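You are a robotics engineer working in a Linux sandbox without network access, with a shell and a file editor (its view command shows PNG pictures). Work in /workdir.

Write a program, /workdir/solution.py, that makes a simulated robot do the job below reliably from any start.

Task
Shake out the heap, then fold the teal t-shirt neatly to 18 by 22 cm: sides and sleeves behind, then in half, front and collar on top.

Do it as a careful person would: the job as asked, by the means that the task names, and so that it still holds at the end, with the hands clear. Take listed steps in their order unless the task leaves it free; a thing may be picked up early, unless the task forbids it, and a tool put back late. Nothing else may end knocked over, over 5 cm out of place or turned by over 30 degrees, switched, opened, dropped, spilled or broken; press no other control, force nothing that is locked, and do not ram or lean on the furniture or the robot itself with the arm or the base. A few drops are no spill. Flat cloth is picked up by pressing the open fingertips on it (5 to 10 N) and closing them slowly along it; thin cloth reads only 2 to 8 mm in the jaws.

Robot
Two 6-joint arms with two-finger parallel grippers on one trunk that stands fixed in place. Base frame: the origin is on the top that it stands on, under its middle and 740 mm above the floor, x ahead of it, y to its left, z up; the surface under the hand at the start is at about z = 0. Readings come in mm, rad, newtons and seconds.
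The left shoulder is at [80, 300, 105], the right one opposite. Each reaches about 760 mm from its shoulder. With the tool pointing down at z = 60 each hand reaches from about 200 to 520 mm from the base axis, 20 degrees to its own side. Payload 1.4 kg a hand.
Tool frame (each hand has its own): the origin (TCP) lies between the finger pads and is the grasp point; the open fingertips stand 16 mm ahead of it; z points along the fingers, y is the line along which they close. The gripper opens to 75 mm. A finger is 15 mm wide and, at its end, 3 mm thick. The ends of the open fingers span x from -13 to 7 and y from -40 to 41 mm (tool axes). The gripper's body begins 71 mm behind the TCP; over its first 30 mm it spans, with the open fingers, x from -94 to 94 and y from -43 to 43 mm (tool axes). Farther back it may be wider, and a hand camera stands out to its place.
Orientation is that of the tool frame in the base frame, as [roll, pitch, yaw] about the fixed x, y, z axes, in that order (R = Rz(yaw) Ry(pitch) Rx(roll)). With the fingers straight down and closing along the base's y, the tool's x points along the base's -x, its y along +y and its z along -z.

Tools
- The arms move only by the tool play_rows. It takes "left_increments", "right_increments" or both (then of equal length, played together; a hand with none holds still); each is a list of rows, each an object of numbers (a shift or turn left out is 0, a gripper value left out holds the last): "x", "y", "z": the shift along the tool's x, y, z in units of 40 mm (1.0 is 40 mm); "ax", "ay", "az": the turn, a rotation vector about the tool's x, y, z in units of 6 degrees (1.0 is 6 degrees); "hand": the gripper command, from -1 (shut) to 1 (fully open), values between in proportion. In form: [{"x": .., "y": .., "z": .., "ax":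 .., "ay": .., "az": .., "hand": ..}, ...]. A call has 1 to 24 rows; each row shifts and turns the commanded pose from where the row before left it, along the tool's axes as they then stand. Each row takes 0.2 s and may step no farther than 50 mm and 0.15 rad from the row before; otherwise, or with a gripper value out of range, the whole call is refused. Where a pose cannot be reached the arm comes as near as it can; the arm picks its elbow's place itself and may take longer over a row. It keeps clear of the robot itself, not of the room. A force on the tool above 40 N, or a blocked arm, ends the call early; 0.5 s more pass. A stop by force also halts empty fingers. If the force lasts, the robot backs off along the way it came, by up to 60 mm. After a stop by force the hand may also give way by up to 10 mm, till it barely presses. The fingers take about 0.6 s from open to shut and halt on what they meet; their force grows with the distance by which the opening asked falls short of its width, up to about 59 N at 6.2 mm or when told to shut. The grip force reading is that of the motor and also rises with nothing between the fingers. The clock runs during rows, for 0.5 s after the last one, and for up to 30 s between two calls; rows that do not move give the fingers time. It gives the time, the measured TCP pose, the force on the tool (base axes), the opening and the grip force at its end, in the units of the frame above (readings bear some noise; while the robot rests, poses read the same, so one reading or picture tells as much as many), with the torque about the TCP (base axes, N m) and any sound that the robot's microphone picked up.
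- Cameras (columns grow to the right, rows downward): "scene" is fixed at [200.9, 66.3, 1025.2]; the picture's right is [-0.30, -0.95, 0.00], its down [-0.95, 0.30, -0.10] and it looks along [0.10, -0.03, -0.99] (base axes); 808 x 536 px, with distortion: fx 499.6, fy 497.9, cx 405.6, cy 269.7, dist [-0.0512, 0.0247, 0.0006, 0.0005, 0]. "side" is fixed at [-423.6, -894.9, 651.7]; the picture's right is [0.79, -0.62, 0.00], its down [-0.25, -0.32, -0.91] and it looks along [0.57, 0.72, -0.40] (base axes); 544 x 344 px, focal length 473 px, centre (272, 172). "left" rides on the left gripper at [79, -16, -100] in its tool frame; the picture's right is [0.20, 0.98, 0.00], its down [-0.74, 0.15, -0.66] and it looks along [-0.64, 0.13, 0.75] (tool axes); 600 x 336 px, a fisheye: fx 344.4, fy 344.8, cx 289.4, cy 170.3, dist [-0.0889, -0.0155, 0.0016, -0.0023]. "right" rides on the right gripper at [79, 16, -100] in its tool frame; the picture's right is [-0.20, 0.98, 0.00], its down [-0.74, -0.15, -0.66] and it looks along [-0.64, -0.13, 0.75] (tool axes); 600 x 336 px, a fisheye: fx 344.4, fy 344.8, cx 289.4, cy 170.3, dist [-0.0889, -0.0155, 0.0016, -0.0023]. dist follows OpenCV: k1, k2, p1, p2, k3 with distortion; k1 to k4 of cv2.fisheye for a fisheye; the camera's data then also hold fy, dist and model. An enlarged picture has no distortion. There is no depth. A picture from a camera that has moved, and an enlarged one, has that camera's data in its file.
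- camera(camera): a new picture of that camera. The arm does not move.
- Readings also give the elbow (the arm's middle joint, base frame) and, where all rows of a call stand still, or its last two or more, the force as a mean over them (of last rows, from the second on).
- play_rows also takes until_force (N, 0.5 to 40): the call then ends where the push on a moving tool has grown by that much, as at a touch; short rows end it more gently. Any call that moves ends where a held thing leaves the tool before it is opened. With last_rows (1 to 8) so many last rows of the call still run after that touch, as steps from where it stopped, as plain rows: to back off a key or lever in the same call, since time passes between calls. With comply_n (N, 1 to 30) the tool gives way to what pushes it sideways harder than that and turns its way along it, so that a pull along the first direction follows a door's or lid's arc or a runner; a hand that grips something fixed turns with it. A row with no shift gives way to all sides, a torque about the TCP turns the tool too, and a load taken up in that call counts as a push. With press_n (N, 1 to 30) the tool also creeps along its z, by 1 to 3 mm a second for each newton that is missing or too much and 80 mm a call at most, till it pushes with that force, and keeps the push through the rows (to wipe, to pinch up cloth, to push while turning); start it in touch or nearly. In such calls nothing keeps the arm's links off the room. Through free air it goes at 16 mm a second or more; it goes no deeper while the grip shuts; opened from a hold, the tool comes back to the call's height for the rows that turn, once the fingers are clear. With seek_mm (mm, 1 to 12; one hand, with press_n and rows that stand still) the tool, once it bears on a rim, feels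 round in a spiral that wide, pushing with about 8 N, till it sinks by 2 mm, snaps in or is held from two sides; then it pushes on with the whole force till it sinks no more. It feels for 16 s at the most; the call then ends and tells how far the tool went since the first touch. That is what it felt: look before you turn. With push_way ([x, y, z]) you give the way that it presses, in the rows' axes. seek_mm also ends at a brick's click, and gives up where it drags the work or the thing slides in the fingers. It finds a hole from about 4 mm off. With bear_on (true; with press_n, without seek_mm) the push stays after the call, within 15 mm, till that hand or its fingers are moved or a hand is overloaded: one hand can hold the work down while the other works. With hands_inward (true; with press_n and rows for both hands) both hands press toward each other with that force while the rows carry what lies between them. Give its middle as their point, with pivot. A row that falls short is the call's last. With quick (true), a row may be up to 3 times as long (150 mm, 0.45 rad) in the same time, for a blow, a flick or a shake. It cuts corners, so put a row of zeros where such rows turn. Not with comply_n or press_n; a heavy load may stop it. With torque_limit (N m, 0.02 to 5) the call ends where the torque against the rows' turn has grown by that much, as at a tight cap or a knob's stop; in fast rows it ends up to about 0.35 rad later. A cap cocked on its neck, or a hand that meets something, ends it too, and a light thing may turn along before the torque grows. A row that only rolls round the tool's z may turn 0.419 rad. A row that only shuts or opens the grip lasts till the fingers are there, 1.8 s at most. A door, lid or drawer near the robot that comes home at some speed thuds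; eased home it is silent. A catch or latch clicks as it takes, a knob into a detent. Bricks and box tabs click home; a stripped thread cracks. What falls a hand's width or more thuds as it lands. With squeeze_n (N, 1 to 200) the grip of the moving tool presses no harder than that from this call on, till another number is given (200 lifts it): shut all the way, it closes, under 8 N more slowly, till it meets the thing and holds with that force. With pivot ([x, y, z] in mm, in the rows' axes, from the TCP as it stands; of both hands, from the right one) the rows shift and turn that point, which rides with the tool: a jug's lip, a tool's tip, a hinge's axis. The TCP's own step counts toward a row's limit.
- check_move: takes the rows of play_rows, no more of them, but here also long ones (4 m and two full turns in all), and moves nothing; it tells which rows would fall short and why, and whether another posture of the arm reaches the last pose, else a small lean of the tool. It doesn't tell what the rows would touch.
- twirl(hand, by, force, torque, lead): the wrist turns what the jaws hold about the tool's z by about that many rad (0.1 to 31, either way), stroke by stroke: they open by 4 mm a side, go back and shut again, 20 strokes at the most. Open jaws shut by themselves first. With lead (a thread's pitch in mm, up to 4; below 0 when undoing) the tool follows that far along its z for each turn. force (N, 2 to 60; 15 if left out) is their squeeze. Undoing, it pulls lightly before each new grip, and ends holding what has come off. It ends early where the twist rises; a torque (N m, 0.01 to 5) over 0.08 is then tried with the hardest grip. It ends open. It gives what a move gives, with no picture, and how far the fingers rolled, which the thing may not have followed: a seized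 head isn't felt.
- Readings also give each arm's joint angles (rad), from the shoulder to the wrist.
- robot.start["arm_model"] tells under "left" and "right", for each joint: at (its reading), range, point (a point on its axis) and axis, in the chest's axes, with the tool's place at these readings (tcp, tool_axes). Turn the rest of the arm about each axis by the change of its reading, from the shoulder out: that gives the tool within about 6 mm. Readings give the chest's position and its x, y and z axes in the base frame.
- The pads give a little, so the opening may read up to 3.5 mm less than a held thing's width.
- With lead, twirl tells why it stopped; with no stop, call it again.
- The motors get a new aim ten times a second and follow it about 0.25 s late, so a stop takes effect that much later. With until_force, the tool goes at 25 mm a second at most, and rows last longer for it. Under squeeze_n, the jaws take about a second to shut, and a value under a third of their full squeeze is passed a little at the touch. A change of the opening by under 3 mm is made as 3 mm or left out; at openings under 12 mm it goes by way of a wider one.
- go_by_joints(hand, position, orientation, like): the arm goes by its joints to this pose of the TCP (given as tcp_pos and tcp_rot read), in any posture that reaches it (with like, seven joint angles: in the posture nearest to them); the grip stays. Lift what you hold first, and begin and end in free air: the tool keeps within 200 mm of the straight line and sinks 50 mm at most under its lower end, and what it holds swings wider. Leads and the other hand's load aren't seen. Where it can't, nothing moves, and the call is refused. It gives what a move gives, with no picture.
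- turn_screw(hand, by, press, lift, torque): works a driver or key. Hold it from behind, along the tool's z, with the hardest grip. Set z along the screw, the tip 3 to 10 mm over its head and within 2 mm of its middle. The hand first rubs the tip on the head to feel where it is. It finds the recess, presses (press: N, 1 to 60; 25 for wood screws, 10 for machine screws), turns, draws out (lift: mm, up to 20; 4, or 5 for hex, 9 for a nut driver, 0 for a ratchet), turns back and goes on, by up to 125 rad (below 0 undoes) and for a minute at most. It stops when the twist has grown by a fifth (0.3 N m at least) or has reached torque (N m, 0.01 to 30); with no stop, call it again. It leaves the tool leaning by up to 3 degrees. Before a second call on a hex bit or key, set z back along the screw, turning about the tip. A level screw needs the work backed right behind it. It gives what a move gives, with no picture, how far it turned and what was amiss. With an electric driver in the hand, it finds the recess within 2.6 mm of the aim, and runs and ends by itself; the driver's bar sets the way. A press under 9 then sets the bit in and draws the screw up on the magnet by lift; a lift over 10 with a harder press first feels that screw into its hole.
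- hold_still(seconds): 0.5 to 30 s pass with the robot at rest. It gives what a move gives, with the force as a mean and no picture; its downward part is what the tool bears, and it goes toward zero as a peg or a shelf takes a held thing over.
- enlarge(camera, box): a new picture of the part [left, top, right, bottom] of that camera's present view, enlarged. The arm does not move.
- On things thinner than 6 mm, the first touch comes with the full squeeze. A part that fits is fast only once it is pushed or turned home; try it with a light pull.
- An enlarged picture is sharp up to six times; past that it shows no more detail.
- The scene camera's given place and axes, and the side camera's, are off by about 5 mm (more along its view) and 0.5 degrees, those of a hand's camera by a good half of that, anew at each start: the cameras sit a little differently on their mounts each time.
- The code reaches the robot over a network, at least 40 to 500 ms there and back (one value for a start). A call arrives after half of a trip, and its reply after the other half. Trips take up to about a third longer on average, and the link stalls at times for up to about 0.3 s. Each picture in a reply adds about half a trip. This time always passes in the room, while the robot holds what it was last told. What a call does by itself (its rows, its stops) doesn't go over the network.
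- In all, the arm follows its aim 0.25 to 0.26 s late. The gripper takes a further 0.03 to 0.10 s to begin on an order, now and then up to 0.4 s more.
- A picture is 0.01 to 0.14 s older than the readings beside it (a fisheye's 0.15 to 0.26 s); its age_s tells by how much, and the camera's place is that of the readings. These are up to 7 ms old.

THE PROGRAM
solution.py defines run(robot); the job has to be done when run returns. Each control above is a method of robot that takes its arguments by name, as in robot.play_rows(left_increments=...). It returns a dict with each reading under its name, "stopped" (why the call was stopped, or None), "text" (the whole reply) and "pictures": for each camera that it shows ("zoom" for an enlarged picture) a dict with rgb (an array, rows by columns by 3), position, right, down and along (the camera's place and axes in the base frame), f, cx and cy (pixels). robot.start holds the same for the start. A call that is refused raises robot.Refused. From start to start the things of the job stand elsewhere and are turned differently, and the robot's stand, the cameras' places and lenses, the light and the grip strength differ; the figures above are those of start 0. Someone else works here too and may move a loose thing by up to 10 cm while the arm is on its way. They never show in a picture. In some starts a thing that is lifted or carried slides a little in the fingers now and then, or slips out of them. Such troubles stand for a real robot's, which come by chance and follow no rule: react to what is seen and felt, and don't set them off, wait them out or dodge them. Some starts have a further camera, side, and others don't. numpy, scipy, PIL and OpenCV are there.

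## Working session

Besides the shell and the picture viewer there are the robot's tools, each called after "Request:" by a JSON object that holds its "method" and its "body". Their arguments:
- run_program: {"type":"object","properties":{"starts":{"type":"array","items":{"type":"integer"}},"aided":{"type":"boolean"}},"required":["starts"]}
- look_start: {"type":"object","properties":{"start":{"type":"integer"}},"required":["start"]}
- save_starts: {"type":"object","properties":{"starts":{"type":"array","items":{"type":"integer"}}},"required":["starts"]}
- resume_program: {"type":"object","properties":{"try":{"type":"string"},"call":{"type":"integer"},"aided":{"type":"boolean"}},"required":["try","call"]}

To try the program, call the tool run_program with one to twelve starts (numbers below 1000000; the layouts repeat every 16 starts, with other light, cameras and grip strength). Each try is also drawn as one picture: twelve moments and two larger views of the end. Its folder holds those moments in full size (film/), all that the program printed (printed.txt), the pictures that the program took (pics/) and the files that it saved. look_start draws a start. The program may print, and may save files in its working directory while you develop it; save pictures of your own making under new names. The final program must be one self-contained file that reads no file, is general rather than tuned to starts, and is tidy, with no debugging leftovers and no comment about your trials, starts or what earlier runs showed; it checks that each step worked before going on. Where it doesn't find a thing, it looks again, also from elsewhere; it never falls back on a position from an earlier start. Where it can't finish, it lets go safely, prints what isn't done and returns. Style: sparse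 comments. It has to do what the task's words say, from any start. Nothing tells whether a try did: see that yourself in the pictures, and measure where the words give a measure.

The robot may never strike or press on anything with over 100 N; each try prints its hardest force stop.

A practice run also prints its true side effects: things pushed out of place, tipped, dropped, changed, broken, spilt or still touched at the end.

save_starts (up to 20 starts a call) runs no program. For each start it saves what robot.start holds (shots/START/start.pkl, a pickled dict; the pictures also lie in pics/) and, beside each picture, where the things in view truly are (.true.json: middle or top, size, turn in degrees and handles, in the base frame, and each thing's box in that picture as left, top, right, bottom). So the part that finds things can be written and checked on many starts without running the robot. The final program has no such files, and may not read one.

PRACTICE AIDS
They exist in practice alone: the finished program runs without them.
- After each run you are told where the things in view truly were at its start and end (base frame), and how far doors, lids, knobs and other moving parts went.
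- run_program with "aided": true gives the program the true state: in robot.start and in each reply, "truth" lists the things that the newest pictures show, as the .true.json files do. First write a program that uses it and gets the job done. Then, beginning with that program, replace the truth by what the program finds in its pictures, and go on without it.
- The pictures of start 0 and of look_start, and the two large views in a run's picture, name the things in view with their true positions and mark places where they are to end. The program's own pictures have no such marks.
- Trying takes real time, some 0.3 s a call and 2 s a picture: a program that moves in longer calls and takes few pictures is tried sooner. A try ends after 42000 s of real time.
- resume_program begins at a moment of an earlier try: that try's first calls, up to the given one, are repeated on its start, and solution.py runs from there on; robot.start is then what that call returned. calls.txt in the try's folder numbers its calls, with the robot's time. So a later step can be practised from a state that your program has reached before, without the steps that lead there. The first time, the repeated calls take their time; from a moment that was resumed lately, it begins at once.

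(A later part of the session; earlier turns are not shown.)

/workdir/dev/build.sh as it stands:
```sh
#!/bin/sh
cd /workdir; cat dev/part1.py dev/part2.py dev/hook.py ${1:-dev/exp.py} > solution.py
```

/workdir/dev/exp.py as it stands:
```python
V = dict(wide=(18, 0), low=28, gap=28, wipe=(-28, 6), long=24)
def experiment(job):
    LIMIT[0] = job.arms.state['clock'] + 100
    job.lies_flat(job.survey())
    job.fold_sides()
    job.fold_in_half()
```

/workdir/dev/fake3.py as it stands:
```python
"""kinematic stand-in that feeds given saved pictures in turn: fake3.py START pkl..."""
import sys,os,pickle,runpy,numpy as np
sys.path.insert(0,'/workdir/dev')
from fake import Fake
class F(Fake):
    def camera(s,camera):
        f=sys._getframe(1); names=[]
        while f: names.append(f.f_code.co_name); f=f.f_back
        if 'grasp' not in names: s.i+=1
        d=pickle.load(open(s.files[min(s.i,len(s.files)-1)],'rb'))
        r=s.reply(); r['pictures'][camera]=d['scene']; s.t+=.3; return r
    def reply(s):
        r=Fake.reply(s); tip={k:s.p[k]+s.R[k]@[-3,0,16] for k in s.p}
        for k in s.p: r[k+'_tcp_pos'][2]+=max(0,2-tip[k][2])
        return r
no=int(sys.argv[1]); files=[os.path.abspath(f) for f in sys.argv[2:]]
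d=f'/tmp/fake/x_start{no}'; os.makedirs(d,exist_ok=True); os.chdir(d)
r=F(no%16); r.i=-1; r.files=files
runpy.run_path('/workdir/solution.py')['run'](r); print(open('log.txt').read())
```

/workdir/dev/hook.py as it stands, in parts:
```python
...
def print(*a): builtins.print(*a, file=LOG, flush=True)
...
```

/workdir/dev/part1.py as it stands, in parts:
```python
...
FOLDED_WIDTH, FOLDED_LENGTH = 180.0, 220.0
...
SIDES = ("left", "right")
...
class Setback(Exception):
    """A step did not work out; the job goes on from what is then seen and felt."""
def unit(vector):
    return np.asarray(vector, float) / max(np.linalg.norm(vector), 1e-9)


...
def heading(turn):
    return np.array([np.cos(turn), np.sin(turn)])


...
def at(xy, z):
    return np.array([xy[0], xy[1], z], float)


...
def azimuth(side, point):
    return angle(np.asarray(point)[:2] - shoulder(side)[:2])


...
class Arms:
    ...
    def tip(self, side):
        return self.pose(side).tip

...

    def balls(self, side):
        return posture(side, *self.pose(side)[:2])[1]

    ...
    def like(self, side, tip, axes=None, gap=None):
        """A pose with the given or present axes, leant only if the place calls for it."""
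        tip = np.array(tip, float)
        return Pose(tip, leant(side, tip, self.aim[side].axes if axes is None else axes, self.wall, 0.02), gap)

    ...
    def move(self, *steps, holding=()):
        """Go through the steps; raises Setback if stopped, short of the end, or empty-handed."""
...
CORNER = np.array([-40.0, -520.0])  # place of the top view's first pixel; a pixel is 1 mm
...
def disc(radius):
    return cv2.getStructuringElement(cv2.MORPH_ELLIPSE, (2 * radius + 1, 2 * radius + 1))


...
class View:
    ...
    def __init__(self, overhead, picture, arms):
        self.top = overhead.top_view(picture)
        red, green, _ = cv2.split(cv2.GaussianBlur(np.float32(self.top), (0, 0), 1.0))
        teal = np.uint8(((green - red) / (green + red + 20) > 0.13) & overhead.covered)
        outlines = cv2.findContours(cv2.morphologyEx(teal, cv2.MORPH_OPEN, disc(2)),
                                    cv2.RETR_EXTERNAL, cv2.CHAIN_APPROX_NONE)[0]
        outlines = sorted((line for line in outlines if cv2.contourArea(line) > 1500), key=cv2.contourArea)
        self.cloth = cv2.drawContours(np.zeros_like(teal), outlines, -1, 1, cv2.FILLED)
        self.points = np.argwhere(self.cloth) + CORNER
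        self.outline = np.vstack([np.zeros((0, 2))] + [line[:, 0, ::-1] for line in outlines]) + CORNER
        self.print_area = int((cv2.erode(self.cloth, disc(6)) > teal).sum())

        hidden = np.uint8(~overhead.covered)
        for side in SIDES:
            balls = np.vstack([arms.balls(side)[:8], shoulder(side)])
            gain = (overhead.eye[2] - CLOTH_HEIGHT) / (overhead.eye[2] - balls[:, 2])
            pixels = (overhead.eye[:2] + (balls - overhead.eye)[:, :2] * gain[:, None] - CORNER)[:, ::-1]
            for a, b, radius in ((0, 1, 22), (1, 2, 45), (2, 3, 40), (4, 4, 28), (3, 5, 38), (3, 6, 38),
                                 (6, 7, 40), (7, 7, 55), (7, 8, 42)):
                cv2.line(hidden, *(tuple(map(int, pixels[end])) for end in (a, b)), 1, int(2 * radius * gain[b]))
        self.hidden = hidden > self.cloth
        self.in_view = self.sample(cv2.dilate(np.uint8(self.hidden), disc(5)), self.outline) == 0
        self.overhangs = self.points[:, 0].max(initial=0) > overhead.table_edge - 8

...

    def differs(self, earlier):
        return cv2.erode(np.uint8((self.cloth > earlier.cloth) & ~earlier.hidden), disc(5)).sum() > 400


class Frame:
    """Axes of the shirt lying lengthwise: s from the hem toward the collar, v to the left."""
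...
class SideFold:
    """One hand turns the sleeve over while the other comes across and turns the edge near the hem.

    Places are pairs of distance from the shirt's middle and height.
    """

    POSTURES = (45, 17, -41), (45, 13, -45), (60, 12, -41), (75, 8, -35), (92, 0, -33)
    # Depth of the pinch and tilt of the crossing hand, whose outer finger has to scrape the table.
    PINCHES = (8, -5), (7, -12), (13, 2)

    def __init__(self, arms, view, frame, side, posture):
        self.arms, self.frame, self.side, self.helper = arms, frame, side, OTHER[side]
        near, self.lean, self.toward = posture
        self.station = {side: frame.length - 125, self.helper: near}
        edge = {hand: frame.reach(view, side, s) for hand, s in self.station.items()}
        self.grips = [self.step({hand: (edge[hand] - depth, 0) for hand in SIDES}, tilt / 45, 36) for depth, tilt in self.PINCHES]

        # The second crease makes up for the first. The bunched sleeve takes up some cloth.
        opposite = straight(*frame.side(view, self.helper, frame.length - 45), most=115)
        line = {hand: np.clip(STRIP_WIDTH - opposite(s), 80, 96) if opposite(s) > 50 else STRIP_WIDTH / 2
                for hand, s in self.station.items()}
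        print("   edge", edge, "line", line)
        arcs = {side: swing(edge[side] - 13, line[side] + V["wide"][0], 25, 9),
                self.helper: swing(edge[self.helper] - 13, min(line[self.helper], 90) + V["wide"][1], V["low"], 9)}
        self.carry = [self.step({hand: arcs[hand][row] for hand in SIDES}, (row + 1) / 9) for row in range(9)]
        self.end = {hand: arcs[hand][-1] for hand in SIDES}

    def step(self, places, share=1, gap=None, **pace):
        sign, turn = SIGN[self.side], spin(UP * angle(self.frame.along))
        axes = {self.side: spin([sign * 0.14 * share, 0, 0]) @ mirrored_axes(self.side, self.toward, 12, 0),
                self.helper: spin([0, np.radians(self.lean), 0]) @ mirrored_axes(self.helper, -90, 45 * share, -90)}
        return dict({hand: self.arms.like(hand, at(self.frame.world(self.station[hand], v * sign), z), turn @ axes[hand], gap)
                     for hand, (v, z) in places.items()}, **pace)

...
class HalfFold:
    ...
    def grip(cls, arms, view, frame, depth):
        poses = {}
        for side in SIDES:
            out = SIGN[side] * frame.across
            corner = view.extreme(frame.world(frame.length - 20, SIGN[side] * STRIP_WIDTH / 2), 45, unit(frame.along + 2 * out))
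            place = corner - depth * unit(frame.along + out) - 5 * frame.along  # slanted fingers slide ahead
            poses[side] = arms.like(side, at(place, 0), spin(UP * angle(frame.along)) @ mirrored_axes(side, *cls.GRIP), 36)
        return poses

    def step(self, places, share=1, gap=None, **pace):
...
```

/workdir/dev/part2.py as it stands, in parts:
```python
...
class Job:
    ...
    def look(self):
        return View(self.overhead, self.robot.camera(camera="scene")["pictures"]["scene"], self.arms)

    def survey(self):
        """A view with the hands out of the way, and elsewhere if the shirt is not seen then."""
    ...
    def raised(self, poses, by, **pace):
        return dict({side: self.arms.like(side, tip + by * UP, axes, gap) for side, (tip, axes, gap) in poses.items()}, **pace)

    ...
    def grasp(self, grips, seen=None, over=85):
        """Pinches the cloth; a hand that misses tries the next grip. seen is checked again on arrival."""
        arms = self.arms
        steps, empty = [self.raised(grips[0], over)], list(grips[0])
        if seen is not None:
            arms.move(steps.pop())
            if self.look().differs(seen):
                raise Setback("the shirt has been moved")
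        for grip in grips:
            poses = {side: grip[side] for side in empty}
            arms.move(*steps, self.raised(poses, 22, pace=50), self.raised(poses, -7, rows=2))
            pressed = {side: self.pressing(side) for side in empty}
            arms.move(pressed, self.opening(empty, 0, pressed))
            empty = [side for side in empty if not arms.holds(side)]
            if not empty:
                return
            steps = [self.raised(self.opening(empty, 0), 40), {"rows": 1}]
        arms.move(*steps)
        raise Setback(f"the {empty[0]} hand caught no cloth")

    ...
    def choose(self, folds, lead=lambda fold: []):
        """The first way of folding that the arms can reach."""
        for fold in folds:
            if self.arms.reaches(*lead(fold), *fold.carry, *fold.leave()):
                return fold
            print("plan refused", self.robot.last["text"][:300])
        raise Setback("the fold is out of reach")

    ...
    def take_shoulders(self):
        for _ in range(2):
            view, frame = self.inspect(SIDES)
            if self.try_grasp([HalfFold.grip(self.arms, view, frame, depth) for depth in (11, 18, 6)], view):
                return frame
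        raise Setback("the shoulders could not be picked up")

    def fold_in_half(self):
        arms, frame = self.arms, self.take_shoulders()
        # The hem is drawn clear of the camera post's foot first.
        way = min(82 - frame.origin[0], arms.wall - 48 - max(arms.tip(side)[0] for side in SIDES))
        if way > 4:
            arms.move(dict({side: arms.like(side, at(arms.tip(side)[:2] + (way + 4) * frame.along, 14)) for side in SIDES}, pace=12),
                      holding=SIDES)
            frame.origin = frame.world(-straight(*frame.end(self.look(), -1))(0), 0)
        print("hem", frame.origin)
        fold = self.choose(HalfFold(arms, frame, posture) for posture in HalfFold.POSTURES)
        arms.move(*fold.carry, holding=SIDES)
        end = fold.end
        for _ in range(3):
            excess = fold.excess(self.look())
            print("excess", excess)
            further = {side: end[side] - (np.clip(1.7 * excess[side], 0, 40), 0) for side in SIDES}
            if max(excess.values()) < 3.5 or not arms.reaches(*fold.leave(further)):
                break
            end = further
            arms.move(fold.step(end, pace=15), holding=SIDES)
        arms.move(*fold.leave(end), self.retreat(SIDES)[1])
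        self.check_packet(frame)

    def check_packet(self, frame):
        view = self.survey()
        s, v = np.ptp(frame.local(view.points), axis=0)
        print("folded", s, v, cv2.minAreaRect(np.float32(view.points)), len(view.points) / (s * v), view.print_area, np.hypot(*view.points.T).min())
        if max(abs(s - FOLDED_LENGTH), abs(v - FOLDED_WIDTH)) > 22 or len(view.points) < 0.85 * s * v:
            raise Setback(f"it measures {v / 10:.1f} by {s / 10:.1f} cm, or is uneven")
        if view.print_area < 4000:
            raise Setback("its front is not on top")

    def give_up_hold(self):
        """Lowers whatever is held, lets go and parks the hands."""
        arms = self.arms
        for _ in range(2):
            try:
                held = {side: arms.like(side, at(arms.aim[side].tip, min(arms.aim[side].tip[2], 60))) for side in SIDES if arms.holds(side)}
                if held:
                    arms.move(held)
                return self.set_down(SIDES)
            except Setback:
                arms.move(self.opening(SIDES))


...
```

```bash
cd /workdir; cat runs/024_start9/log.txt | cut -c1-220; python3 dev/top.py dev/m.png 4 $(ls runs/024_start9/v*.pkl | tail -n +3)
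```

```text
began 02:07:26 /workdir/runs/024_start9 {'wide': (18, 0), 'low': 28, 'gap': 28, 'wipe': (-28, 6), 'long': 24}
#1    v01_experiment area 131422 print 0 open 0.89 top 33.0 [[76, -153, 2], [67, 148, 4], [376, 192, 4], [392, -127, 1], [485, 29, 2]]
flat? [75.29 -6.45] [1.   0.08] 422.5087084456501 153.03223910101465 6.106743261749671 183.42286612748586
#2    v02_fold_side area 131417 print 0 open 0.89 top 33.0 [[76, -153, 2], [67, 148, 4], [376, 192, 4], [392, -127, 1], [485, 29, 2]]
frame [75.29 -6.45] [1.   0.08] 422.50870844565003
   edge {'left': np.float64(183.42286612748586), 'right': np.float64(154.14348952605127)} line {'left': 88.0, 'right': 88.0}
plan refused right hand would fall short: row 5 (row 5: joint 4 at its end (1 is at the shoulder); short by 9.0 mm and 0.017 rad; another posture of the arm reaches the last pose)
   edge {'left': np.float64(183.42286612748586), 'right': np.float64(154.14348952605127)} line {'left': 88.0, 'right': 88.0}
    pinch left [356.98 193.38] closing 50 fingers [ 0.16 -0.15 -0.98]
    pinch right [107.83 142.96] closing 96 fingers [-0.22 -0.11 -0.97]
#6 [94.3|70] grasp l [353 199  66] e[-4  5  6] F[-1  1  0] o35.9 f0 t-1 | r [123 148  69] e[15  5  9] F[-1 -4 -3] o35.9 f0 t2
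#8 [96.2|89] grasp l [361 196   3] e[ 4  2 10] F[0 1 4] o35.9 f0 t-0 | r [120 150  10] e[12  7 17] F[1 1 1] o35.9 f0 t-3
#9 [98.6|147] grasp l [363 193   1] e[ 6  0 14] F[0 1 7] o3.5 f52 t-0 | r [118 147   6] e[10  4 15] F[ 0 -2  2] o2.4 f52 t-4
#10 [101.2|206] fold_side l [365  68  30] e[-3  3  5] F[-3  3 -1] o3.5 f52 t5 | r [125  44  29] e[9 4 1] F[1 3 0] o2.4 f52 t43
#11    v03_fold_side area 64913 print 0 open 0.69 top 63.0 [[75, -155, 2], [71, 53, 32], [378, 56, 27], [392, -127, 1], [484, 30, 2]]
#12 [105.0|264] fold_side l [290 411 165] e[0 1 0] F[-2  0 -2] o75.1 f0 t0 | r [ 295 -410  166] e[5 0 1] F[ 0  1 -2] o74.8 f0 t1
#13    v04_fold_side area 101997 print 0 open 0.69 top 40.0 [[75, -155, 2], [67, 20, 21], [381, 54, 18], [392, -127, 1], [484, 30, 2]]
frame [69.01 -8.59] [1.   0.09] 429.17977964406447
   crease left [89. 89. 89. 90. 89. 89. 88. 87. 84. 82. 82. 80. 80. 79. 78.]
   edge {'right': np.float64(191.60389427684285), 'left': np.float64(149.77975614861393)} line {'right': np.float64(95.66917356324404), 'left': np.float64(85.28331502239719)}
    pinch left [ 126.4  -145.82] closing 94 fingers [-0.3   0.06 -0.95]
    pinch right [ 388.27 -164.5 ] closing 136 fingers [ 0.14  0.16 -0.98]
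#16 [109.1|275] grasp l [ 128 -139   66] e[1 6 6] F[0 0 0] o35.9 f0 t-1 | r [ 389 -168   63] e[ 1 -4  3] F[-3 -1  0] o35.6 f0 t1
#18 [111.0|289] grasp l [ 126 -142    6] e[ 0  4 13] F[0 1 2] o35.9 f0 t4 | r [ 395 -165    5] e[ 7  0 12] F[ 0 -1  8] o35.6 f0 t0
#19 [112.4|320] grasp l [ 125 -142    5] e[-1  3 19] F[1 3 5] o2.2 f52 t4 | r [ 393 -161    6] e[ 5  3 13] F[0 0 7] o2.4 f52 t2
#20 [115.1|377] fold_side l [116 -44  28] e[-1  2  0] F[ 0 -3  0] o2.2 f52 t-42 | r [380 -36  31] e[ 3 -1  6] F[-3 -4 -1] o2.2 f53 t-5
#21    v05_fold_side area 42652 print 0 open 0.5 top 49.0 [[60, -56, 37], [63, 11, 18], [379, 51, 18], [395, -46, 11], [483, 28, 2]]
#22 [119.3|437] fold_side l [289 411 164] e[-1  1 -1] F[-2 -2 -2] o74.5 f0 t-0 | r [ 294 -407  162] e[ 4  3 -3] F[-2  1 -2] o75.1 f0 t-0
#23    v06_take_shoulders area 73852 print 0 open 0.5 top 41.0 [[64, -42, 17], [63, 11, 17], [379, 51, 18], [393, -38, 17], [483, 28, 2]]
frame [ 61.23 -14.61] [1.   0.08] 434.922053991141
   crease left [88. 88. 88. 89. 90. 90. 90. 90. 88. 87. 86. 86. 86. 85. 84. 82.]
   crease right [90. 89. 89. 89. 89. 88. 88. 88. 87. 86. 84. 85. 85. 86. 85. 85.]
    pinch left [461.88  86.23] closing 50 fingers [ 0.41 -0.35 -0.84]
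    pinch right [459.5  -60.12] closing 140 fingers [ 0.35  0.41 -0.84]
#25 [122.2|444] grasp l [452  91  64] e[-9  4  4] F[-2  0  0] o35.4 f0 t-0 | r [460 -70  66] e[  0 -10   6] F[-4 -2 -1] o35.9 f0 t0
#27 [124.0|456] grasp l [463  86   6] e[ 1  0 13] F[1 0 2] o35.4 f0 t0 | r [472 -61  13] e[12 -1 20] F[-2 -1  5] o35.9 f0 t-0
#28 [125.6|485] grasp l [465  85   1] e[ 3 -2 15] F[0 0 2] o3.0 f52 t0 | r [470 -59  13] e[11  1 20] F[-1  0  4] o0.0 f40 t0
#29 [127.4|516] grasp r [468 -52  13] e[13  3 20] F[1 0 5] o36.2 f0 t-0
#30 [129.0|547] grasp r [467 -48  14] e[12  7 21] F[ 0 -1  4] o1.9 f52 t0
#31 [130.6|579] fold_in_half l [485  86  21] e[-5 -1  7] F[-2  1 -1] o3.0 f51 t0 | r [492 -44  19] e[1 2 5] F[-6 -2  0] o1.9 f52 t1
#32    v07_fold_in_half area 69072 print 0 open 0.5 top 40.0 [[108, -60, 17], [100, -13, 16], [410, 59, 17], [442, -37, 17], [516, 44, 2]]
hem [ 97.35 -11.74]
#34 [135.2|682] fold_in_half l [190  60  25] e[ 4 -1  7] F[ 1 -3  2] o3.0 f52 t15 | r [208 -62  28] e[ 9  7 10] F[1 2 1] o1.9 f51 t-15
#35    v08_fold_in_half area 23347 print 1537 open 0.28 top 61.0 [[106, -63, 17], [96, -15, 15], [255, 50, 20], [285, -50, 19], [216, 21, 34]]
excess {'left': np.float64(-6.390171762437239), 'right': np.float64(3.3786211788149436)}
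#36 [139.3|755] fold_in_half l [288 413 168] e[-2  3  3] F[-2 -1 -2] o74.8 f0 t-0 | r [ 292 -408  170] e[2 2 5] F[-3  2 -3] o74.5 f0 t0
#37    v09_check_packet area 37391 print 1549 open 0.29 top 49.0 [[106, -63, 17], [96, -15, 14], [259, 50, 20], [287, -49, 17], [151, 14, 12]]
folded 239.65839937925432 206.58292133413744 ((208.5, -12.5), (230.24034118652344, 191.80157470703125), 11.309932708740234) 0.7552313531333036 1549 86.97700845625813
Traceback (most recent call last):
  File "solution.py", line 1086, in run
    try: experiment(Job(Spy(robot)))
         ~~~~~~~~~~^^^^^^^^^^^^^^^^^
  File "solution.py", line 1093, in experiment
    job.fold_in_half()
    ~~~~~~~~~~~~~~~~^^
  File "solution.py", line 966, in fold_in_half
    self.check_packet(frame)
    ~~~~~~~~~~~~~~~~~^^^^^^^
  File "solution.py", line 973, in check_packet
    raise Setback(f"it measures {v / 10:.1f} by {s / 10:.1f} cm, or is uneven")
<run_path>.Setback: it measures 20.7 by 24.0 cm, or is uneven
```

View /workdir/dev/m.png

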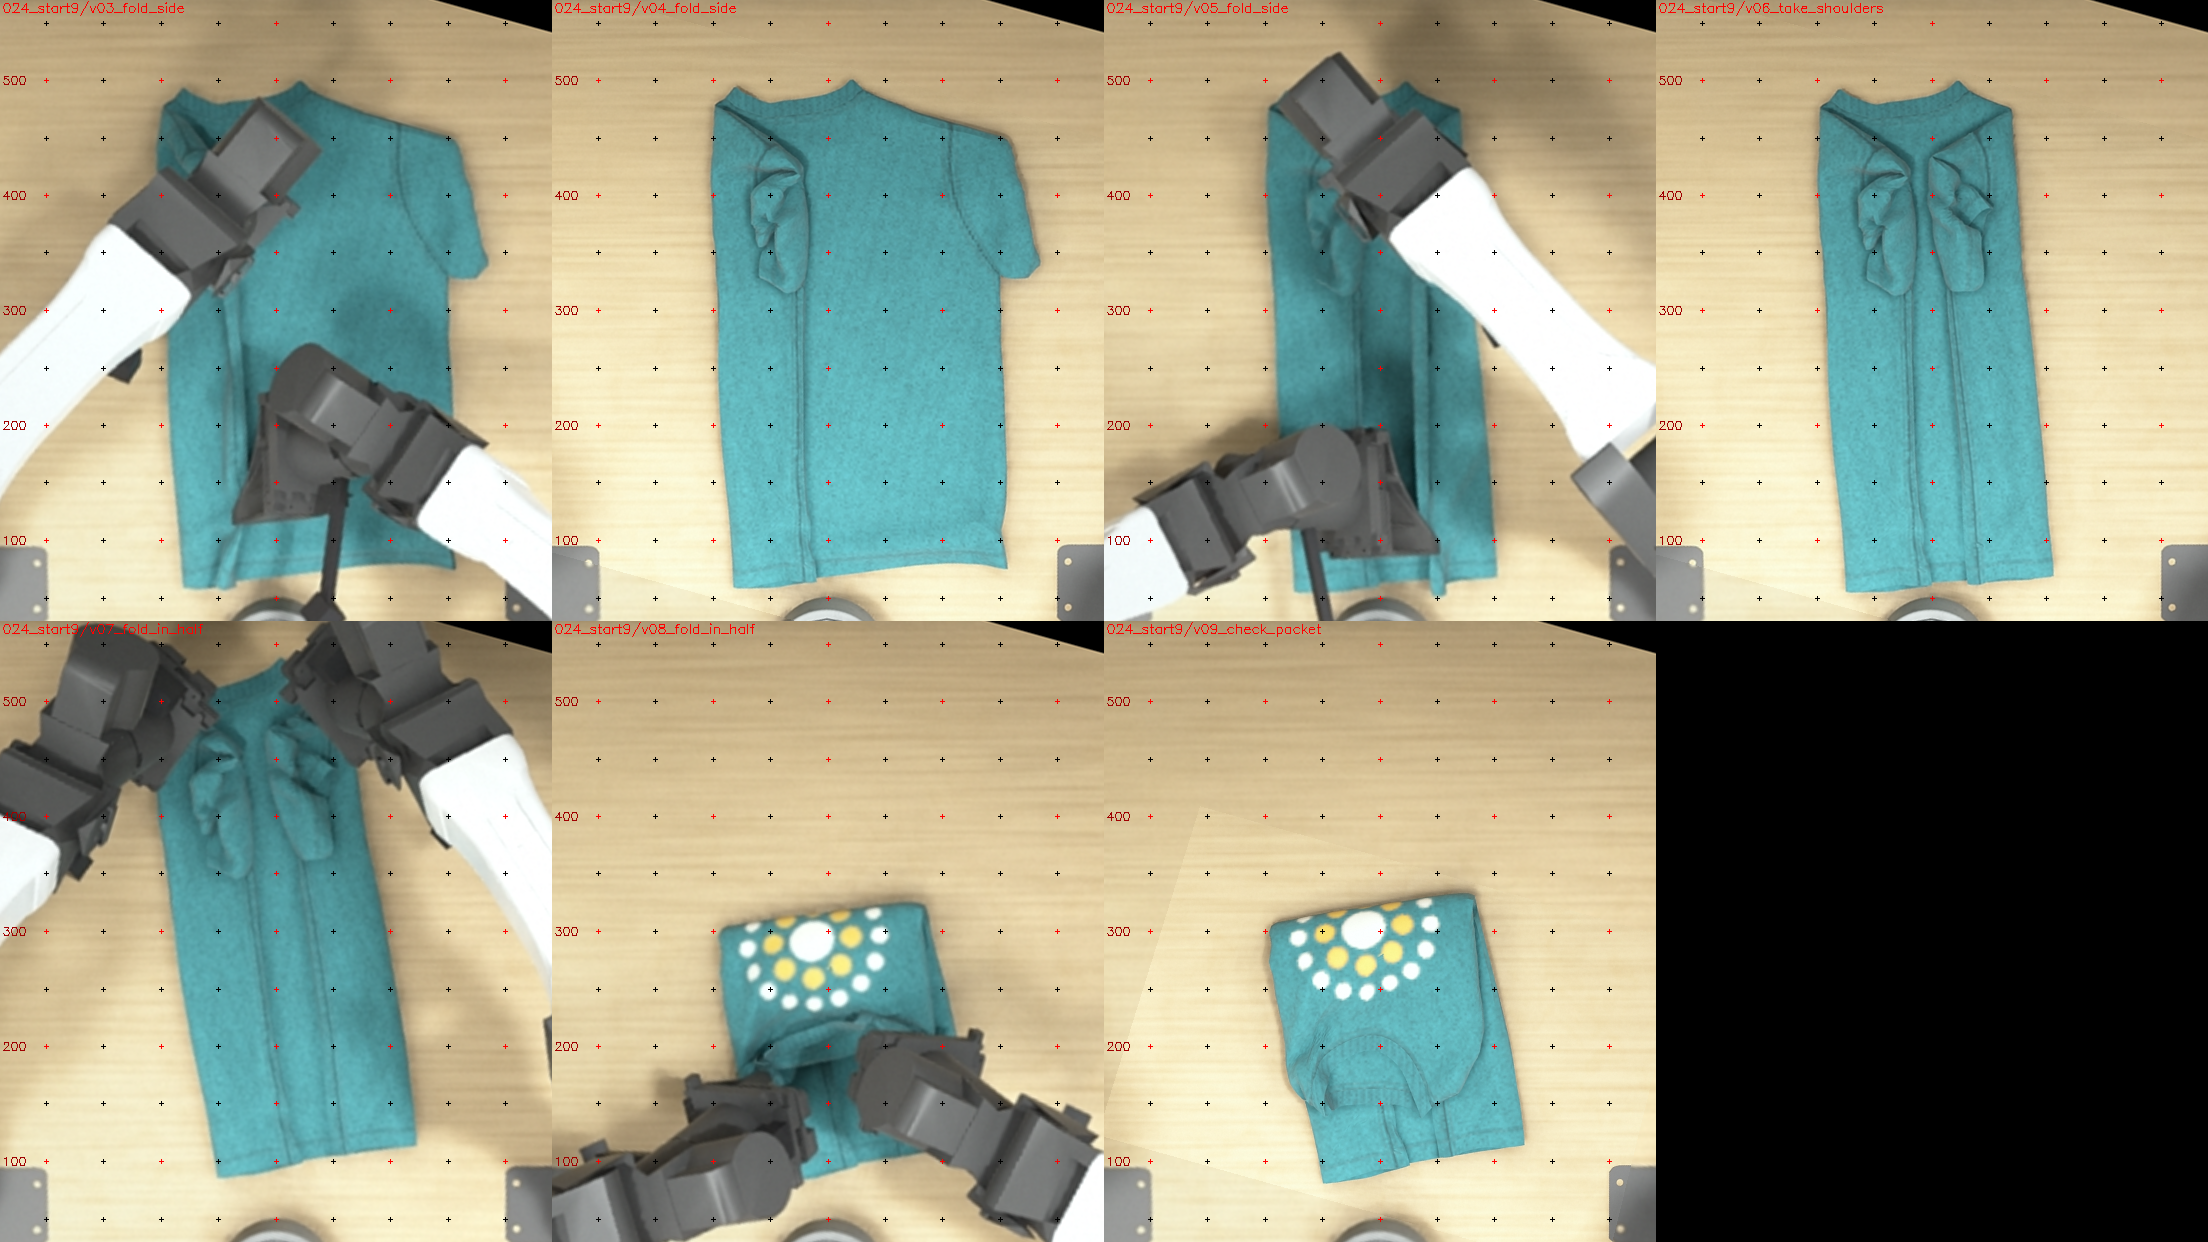

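```bash
cd /workdir && python3 - <<'E'
p=open('dev/part1.py').read()
p=p.replace("place = corner - depth * unit(frame.along + out) - 5 * frame.along  # slanted fingers slide ahead","place = corner - depth * unit(frame.along + out)")
p=p.replace("self.grips = [self.step({hand: (edge[hand] - depth, 0) for hand in SIDES}, tilt / 45, 36) for depth, tilt in self.PINCHES]",
"self.grips = [self.step({hand: (edge[hand] - depth, 0) for hand, depth in zip((side, self.helper), depths)}, tilt / 45, 36)\n                      for *depths, tilt in self.PINCHES]")
p=p.replace('''    # Depth of the pinch and tilt of the crossing hand, whose outer finger has to scrape the table.
    PINCHES = (8, -5), (7, -12), (13, 2)''','''    # Depths of the two pinches, and tilt of the crossing hand, whose outer finger has to scrape the table.
    PINCHES = (5, 8, -5), (11, 7, -12), (16, 13, 2)''')
p=p.replace('''    def balls(self, side):''','''    def swivel_lag(self, side):
        """The part of the lag that comes from friction in the first joint; it lasts through a descent."""
        across = at(heading(azimuth(side, self.tip(side)) + np.pi / 2), 0)
        return across * np.clip(self.lag(side) @ across, -14, 14)

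    def balls(self, side):''')
p=p.replace('''    def differs(self, earlier):''','''    def packet(self):
        """Area of the silhouette's hull, and of the print that shows well inside it."""
        hull = cv2.convexHull(np.int32(self.outline - CORNER)[:, ::-1].copy())
        inside = cv2.fillConvexPoly(np.zeros_like(self.teal), hull, 1)
        return inside.sum(), (cv2.erode(inside, disc(15)) > self.teal).sum()

    def differs(self, earlier):''')
p=p.replace("        teal = np.uint8(((green","        teal = self.teal = np.uint8(((green")
open('dev/part1.py','w').write(p)

q=open('dev/part2.py').read()
q=q.replace('''        steps, empty = [self.raised(grips[0], over)], list(grips[0])
        if seen is not None:
            arms.move(steps.pop())
            if self.look().differs(seen):
                raise Setback("the shirt has been moved")
        for grip in grips:
            poses = {side: grip[side] for side in empty}
''','''        arms.move(self.raised(grips[0], over))
        if seen is not None and self.look().differs(seen):
            raise Setback("the shirt has been moved")
        steps, empty = [], list(grips[0])
        lag = {side: arms.swivel_lag(side) for side in empty}
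        for grip in grips:
            poses = {side: grip[side]._replace(tip=grip[side].tip + lag[side]) for side in empty}
''')
q=q.replace("for depth in (11, 18, 6)]","for depth in (15, 19, 11)]")
a=q.index("        # The hem is drawn clear"); b=q.index('        fold = self.choose(HalfFold')
q=q[:a]+'''        # The hem is drawn clear of the camera post's foot first.
        way = max(0, min(72 - frame.origin[0], arms.wall - 48 - max(arms.tip(side)[0] for side in SIDES)))
        arms.move(dict({side: arms.like(side, at(arms.tip(side)[:2] + way * frame.along, 16)) for side in SIDES}, pace=12),
                  holding=SIDES)
        frame = Frame(self.look(), SIDES)
        print("hem", frame.origin, frame.along)
'''+q[b:]
a=q.index("    def check_packet"); b=q.index('    def give_up_hold')
q=q[:a]+'''    def check_packet(self):
        view = self.survey()
        width, length = sorted(cv2.minAreaRect(np.float32(view.outline))[1])
        area, print_area = view.packet()
        print("folded", width, length, area / (width * length), print_area, np.hypot(*view.points.T).min())
        if max(abs(length - FOLDED_LENGTH), abs(width - FOLDED_WIDTH)) > 20 or area < 0.88 * width * length:
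            raise Setback(f"it measures {width / 10:.1f} by {length / 10:.1f} cm, or is uneven")
        if print_area < 3000:
            raise Setback("its front is not on top")

'''+q[b:]
q=q.replace("self.check_packet(frame)","self.check_packet()")
open('dev/part2.py','w').write(q)
E
sed -i 's/wide=(18, 0)/wide=(21, -1)/; s/long=24/long=8/' dev/exp.py; sh dev/build.sh;  R=runs/024_start9; python3 dev/fake3.py 9 $R/v0*.pkl 2>&1 | cut -c1-200 | tail -22
```

```text
#20 [22.0|1] fold_side l [117 -43  28] e[0 0 0] F[0 0 0] o4 f0 t-43 | r [376 -42  25] e[0 0 0] F[0 0 0] o4 f0 t-6
#21    v05_fold_side area 42628 print 0 open 0.19 top 97.0 [[204, -273, 2], [231, -219, 1], [235, -159, 1], [265, -311, 1], [258, -236, 61]]
#22 [25.8|1] fold_side l [290 410 165] e[0 0 0] F[0 0 0] o75.0 f0 t-0 | r [ 290 -410  165] e[0 0 0] F[0 0 0] o75.0 f0 t0
#23    v06_take_shoulders area 73872 print 0 open 0.19 top 97.0 [[204, -273, 2], [231, -219, 1], [235, -159, 1], [265, -311, 1], [258, -236, 61]]
frame [ 60.76 -14.61] [1.   0.08] 434.2842355323946
   crease left [88. 87. 88. 89. 90. 90. 90. 89. 88. 86. 86. 86. 86. 85. 85. 81.]
   crease right [90. 89. 89. 89. 89. 89. 88. 88. 87. 86. 84. 85. 85. 86. 86. 85.]
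    pinch left [464.25  82.6 ] closing 49 fingers [ 0.41 -0.35 -0.84]
    pinch right [460.46 -58.25] closing 139 fingers [ 0.35  0.41 -0.84]
#25 [28.3|1] grasp l [464  83  60] e[0 0 0] F[0 0 0] o36.0 f0 t0 | r [460 -58  60] e[0 0 0] F[0 0 0] o36.0 f0 t0
#27 [29.9|1] grasp l [464  83   2] e[0 0 9] F[0 0 0] o36.0 f0 t0 | r [460 -58   2] e[0 0 9] F[0 0 0] o36.0 f0 t-0
#28 [31.0|1] grasp l [464  83   2] e[ 0  0 19] F[0 0 0] o4 f0 t0 | r [460 -58   2] e[ 0  0 19] F[0 0 0] o4 f0 t-0
#29 [32.3|1] fold_in_half l [475  83  16] e[0 0 0] F[0 0 0] o4 f0 t0 | r [472 -57  16] e[0 0 0] F[0 0 0] o4 f0 t-0
#30    v07_fold_in_half area 69076 print 0 open 0.19 top 97.0 [[204, -273, 2], [231, -219, 1], [235, -159, 1], [265, -311, 1], [258, -236, 61]]
hem [101.07 -35.81] [0.99 0.16]
#32 [36.5|1] fold_in_half l [157  43  18] e[0 0 0] F[0 0 0] o4 f0 t15 | r [204 -89  18] e[0 0 0] F[0 0 0] o4 f0 t-15
#33    v08_fold_in_half area 23246 print 1326 open 0.19 top 97.0 [[204, -273, 2], [231, -219, 1], [235, -159, 1], [265, -311, 1], [258, -236, 61]]
excess {'left': np.float64(-0.19965156373046544), 'right': np.float64(-2.4379603215130423)}
#34 [40.1|1] fold_in_half l [290 410 165] e[0 0 0] F[0 0 0] o75.0 f0 t-0 | r [ 290 -410  165] e[0 0 0] F[0 0 0] o75.0 f0 t-0
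#35    v09_check_packet area 37366 print 1524 open 0.19 top 97.0 [[204, -273, 2], [231, -219, 1], [235, -159, 1], [265, -311, 1], [258, -236, 61]]
folded 191.61093139648438 230.65464782714844 0.9630067499225476 3941 86.49277426467485
```

Request:
{"method": "resume_program", "body": {"try": "021_start9", "call": 37, "aided": true}}

```text
start 9: the program ran to its end; ended at 137 s after 37 calls; force stops 0; side effects: none; picture: runs/025_start9/film.png
truly, at the start (base frame, mm): teal t-shirt middle [236.0, -255.0, 32.0], its own corners (two of the hem, then the upper outer ends) [[204.0, -273.0, 2.0], [231.0, -219.0, 1.0], [235.0, -159.0, 1.0], [265.0, -311.0, 1.0]], the middle of its top edge [258.0, -236.0, 61.0], 19% lying open; black diamond middle [260.0, -567.0, 17.0], turned -106.0 degrees; beige diamond middle [185.0, -567.0, 8.0], turned -68.0 degrees; gold diamond middle [260.0, -652.0, 13.0], turned -64.0 degrees; beige diamond middle [110.0, -567.0, 8.0], turned -94.0 degrees; black diamond middle [185.0, -652.0, 17.0], turned -111.0 degrees
truly, at the end (base frame, mm): teal t-shirt middle [183.0, -4.0, 14.0], its own corners (two of the hem, then the upper outer ends) [[73.0, -37.0, 18.0], [82.0, 6.0, 15.0], [199.0, 34.0, 18.0], [205.0, -61.0, 9.0]], the middle of its top edge [82.0, -19.0, 16.0], 27% lying open; black diamond middle [260.0, -567.0, 17.0], turned -106.0 degrees; beige diamond middle [185.0, -567.0, 8.0], turned -68.0 degrees; beige diamond middle [110.0, -567.0, 8.0], turned -94.0 degrees; gold diamond middle [260.0, -652.0, 13.0], turned -64.0 degrees; black diamond middle [185.0, -652.0, 17.0], turned -111.0 degrees; beige diamond middle [110.0, -652.0, 8.0], turned -70.0 degrees
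```

```bash
cd /workdir; cat runs/025_start9/log.txt | cut -c1-220; python3 dev/top.py dev/m.png 4 $(ls runs/025_start9/v*.pkl | tail -n 4)
```

```text
began 02:24:30 /workdir/runs/025_start9 {'wide': (21, -1), 'low': 28, 'gap': 28, 'wipe': (-28, 6), 'long': 8}
#1    v01_experiment area 131422 print 0 open 0.89 top 33.0 [[76, -153, 2], [67, 148, 4], [376, 192, 4], [392, -127, 1], [485, 29, 2]]
flat? [75.29 -6.45] [1.   0.08] 422.5087084456501 153.03223910101465 6.106743261749671 183.42286612748586
#2    v02_fold_side area 131417 print 0 open 0.89 top 33.0 [[76, -153, 2], [67, 148, 4], [376, 192, 4], [392, -127, 1], [485, 29, 2]]
frame [75.29 -6.45] [1.   0.08] 422.50870844565003
   edge {'left': np.float64(183.42286612748586), 'right': np.float64(154.14348952605127)} line {'left': 88.0, 'right': 88.0}
plan refused right hand would fall short: row 5 (row 5: joint 4 at its end (1 is at the shoulder); short by 9.0 mm and 0.017 rad; another posture of the arm reaches the last pose)
   edge {'left': np.float64(183.42286612748586), 'right': np.float64(154.14348952605127)} line {'left': 88.0, 'right': 88.0}
    pinch left [356.73 196.37] closing 50 fingers [ 0.16 -0.15 -0.98]
    pinch right [107.83 142.96] closing 96 fingers [-0.22 -0.11 -0.97]
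#6 [94.2|62] grasp l [352 201  66] e[-5  5  6] F[-2  2  0] o35.9 f0 t-1 | r [122 149  68] e[14  6  8] F[-2 -6 -4] o35.9 f0 t2
#8 [96.0|79] grasp l [360 196   3] e[ 4  3 10] F[0 1 4] o35.9 f0 t-0 | r [107 151   9] e[12  7 16] F[1 1 2] o35.9 f0 t-3
#9 [98.2|133] grasp l [361 193   1] e[ 5  0 14] F[0 0 8] o2.7 f52 t-0 | r [105 150   6] e[10  6 16] F[0 0 3] o2.4 f52 t-4
#10 [100.8|191] fold_side l [363  76  30] e[-4  5  5] F[-3  3 -1] o2.7 f52 t5 | r [125  41  30] e[8 3 2] F[0 3 0] o2.4 f52 t43
#11    v03_fold_side area 66570 print 0 open 0.69 top 61.0 [[69, -148, 2], [78, 36, 30], [380, 64, 26], [386, -125, 1], [484, 29, 2]]
#12 [104.8|257] fold_side l [289 413 166] e[-1  3  1] F[-2  0 -2] o74.5 f0 t0 | r [ 294 -410  167] e[4 0 2] F[-2  2 -3] o75.1 f0 t1
#13    v04_fold_side area 102711 print 0 open 0.69 top 49.0 [[69, -148, 2], [76, 20, 17], [390, 55, 21], [386, -125, 1], [484, 29, 2]]
frame [66.21  1.33] [1.   0.06] 430.8497199414227
   crease left [82. 83. 84. 87. 89. 90. 89. 88. 87. 87. 85. 85. 85. 85. 83. 80.]
   edge {'right': np.float64(190.61511277352264), 'left': np.float64(151.0152764239831)} line {'right': np.float64(91.15639884578911), 'left': np.float64(86.68718605281776)}
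    pinch right [ 383.21 -164.53] closing 135 fingers [ 0.15  0.16 -0.98]
    pinch left [ 120.18 -138.54] closing 92 fingers [-0.3   0.07 -0.95]
#16 [108.5|280] grasp l [ 122 -130   64] e[2 9 4] F[-2  6 -2] o35.6 f0 t-0 | r [ 383 -168   64] e[ 0 -4  4] F[-3 -2  0] o35.9 f0 t1
#18 [110.4|299] grasp l [ 118 -137    6] e[ 2  2 13] F[ 0 -1  2] o35.6 f0 t3 | r [ 389 -163    5] e[ 7 -2 12] F[ 0 -1  7] o35.9 f0 t0
#19 [111.9|343] grasp l [ 117 -138    5] e[ 0  2 18] F[ 1 -1  4] o1.1 f52 t3 | r [ 387 -158    5] e[ 5  3 12] F[0 0 7] o2.4 f52 t2
#20 [114.7|412] fold_side l [113 -35  28] e[-1  2  0] F[ 0 -2  1] o1.1 f52 t-42 | r [376 -34  32] e[ 2 -3  7] F[-1 -2 -1] o2.4 f53 t-5
#21    v05_fold_side area 43164 print 0 open 0.5 top 56.0 [[67, -36, 40], [74, 12, 16], [389, 54, 21], [390, -41, 13], [484, 28, 2]]
#22 [119.0|473] fold_side l [288 411 164] e[-2  1 -1] F[-2 -2 -3] o74.8 f0 t-1 | r [ 294 -407  162] e[ 4  3 -3] F[-1  0 -1] o74.8 f0 t-0
#23    v06_take_shoulders area 74163 print 0 open 0.51 top 49.0 [[67, -29, 19], [74, 11, 16], [389, 54, 21], [388, -37, 16], [484, 28, 2]]
frame [62.04 -7.31] [1.   0.08] 435.3136025868711
   crease left [81. 83. 84. 87. 89. 91. 91. 91. 90. 89. 88. 88. 88. 88. 86. 83.]
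   crease right [85. 87. 89. 90. 90. 90. 91. 91. 90. 88. 86. 87. 87. 88. 88. 85.]
    pinch left [463.74  92.11] closing 49 fingers [ 0.41 -0.35 -0.84]
    pinch right [464.61 -46.64] closing 139 fingers [ 0.35  0.41 -0.84]
#25 [121.8|482] grasp l [455  97  65] e[-9  5  5] F[-4  1 -1] o35.9 f0 t-0 | r [465 -56  67] e[  0 -10   7] F[-4 -3 -1] o35.9 f0 t0
#27 [123.6|500] grasp l [465  92   6] e[ 1  0 13] F[1 0 2] o35.9 f0 t0 | r [472 -40  13] e[12 -1 20] F[0 0 5] o35.9 f0 t-1
#28 [125.0|547] grasp l [466  91   2] e[ 3 -1 14] F[0 0 2] o2.7 f52 t1 | r [472 -38  14] e[12  1 21] F[-1  0  4] o2.7 f52 t-0
#29 [126.4|587] fold_in_half l [472  93  20] e[-4  1  4] F[-3  0  0] o2.7 f52 t0 | r [484 -37  22] e[2 0 6] F[-4 -1 -1] o2.7 f52 t0
#30    v07_fold_in_half area 69599 print 0 open 0.5 top 52.0 [[80, -33, 19], [86, 8, 16], [400, 58, 23], [407, -37, 17], [496, 34, 2]]
hem [ 75.18 -11.66] [1.  0.1]
#32 [131.6|751] fold_in_half l [120  54  27] e[ 1 -4  9] F[1 0 0] o2.4 f52 t15 | r [138 -62  29] e[ 5 10 11] F[1 1 1] o2.7 f52 t-14
#33    v08_fold_in_half area 24606 print 1521 open 0.26 top 62.0 [[75, -36, 18], [82, 7, 17], [195, 34, 18], [205, -61, 9], [130, -7, 47]]
excess {'left': np.float64(-26.136263453807935), 'right': np.float64(-16.197202754274322)}
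#34 [135.8|836] fold_in_half l [290 413 170] e[0 3 5] F[-2 -1 -2] o74.5 f0 t0 | r [ 295 -409  168] e[5 1 3] F[-3  2 -3] o74.5 f0 t-0
#35    v09_check_packet area 32933 print 1943 open 0.27 top 39.0 [[73, -37, 18], [82, 6, 15], [199, 34, 18], [205, -61, 9], [82, -19, 16]]
folded 192.76980590820312 215.69534301757812 0.9458976963245871 5821 69.58448102845921
```

View /workdir/dev/m.png

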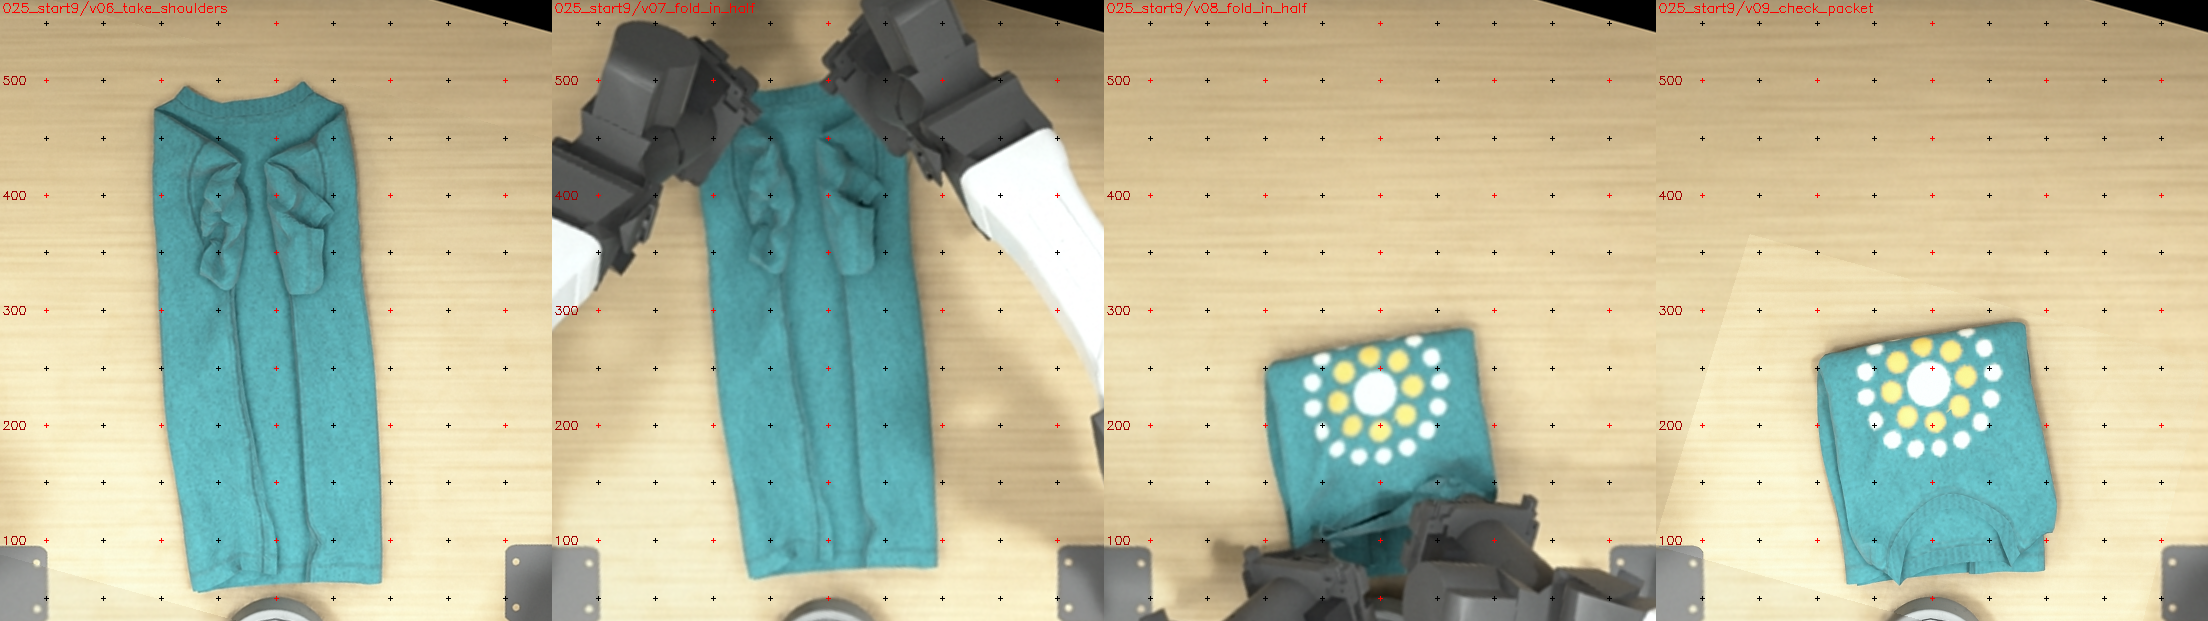

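```bash
cd /workdir && ls runs/025_start9/film; python3 -c "
from PIL import Image; print(Image.open('runs/025_start9/film.png').size)"
```

```text
00_86s.png
01_89s.png
02_90s.png
03_94s.png
04_101s.png
05_105s.png
06_115s.png
07_115s.png
08_122s.png
09_127s.png
10_136s.png
11_137s.png
(1280, 1000)
```

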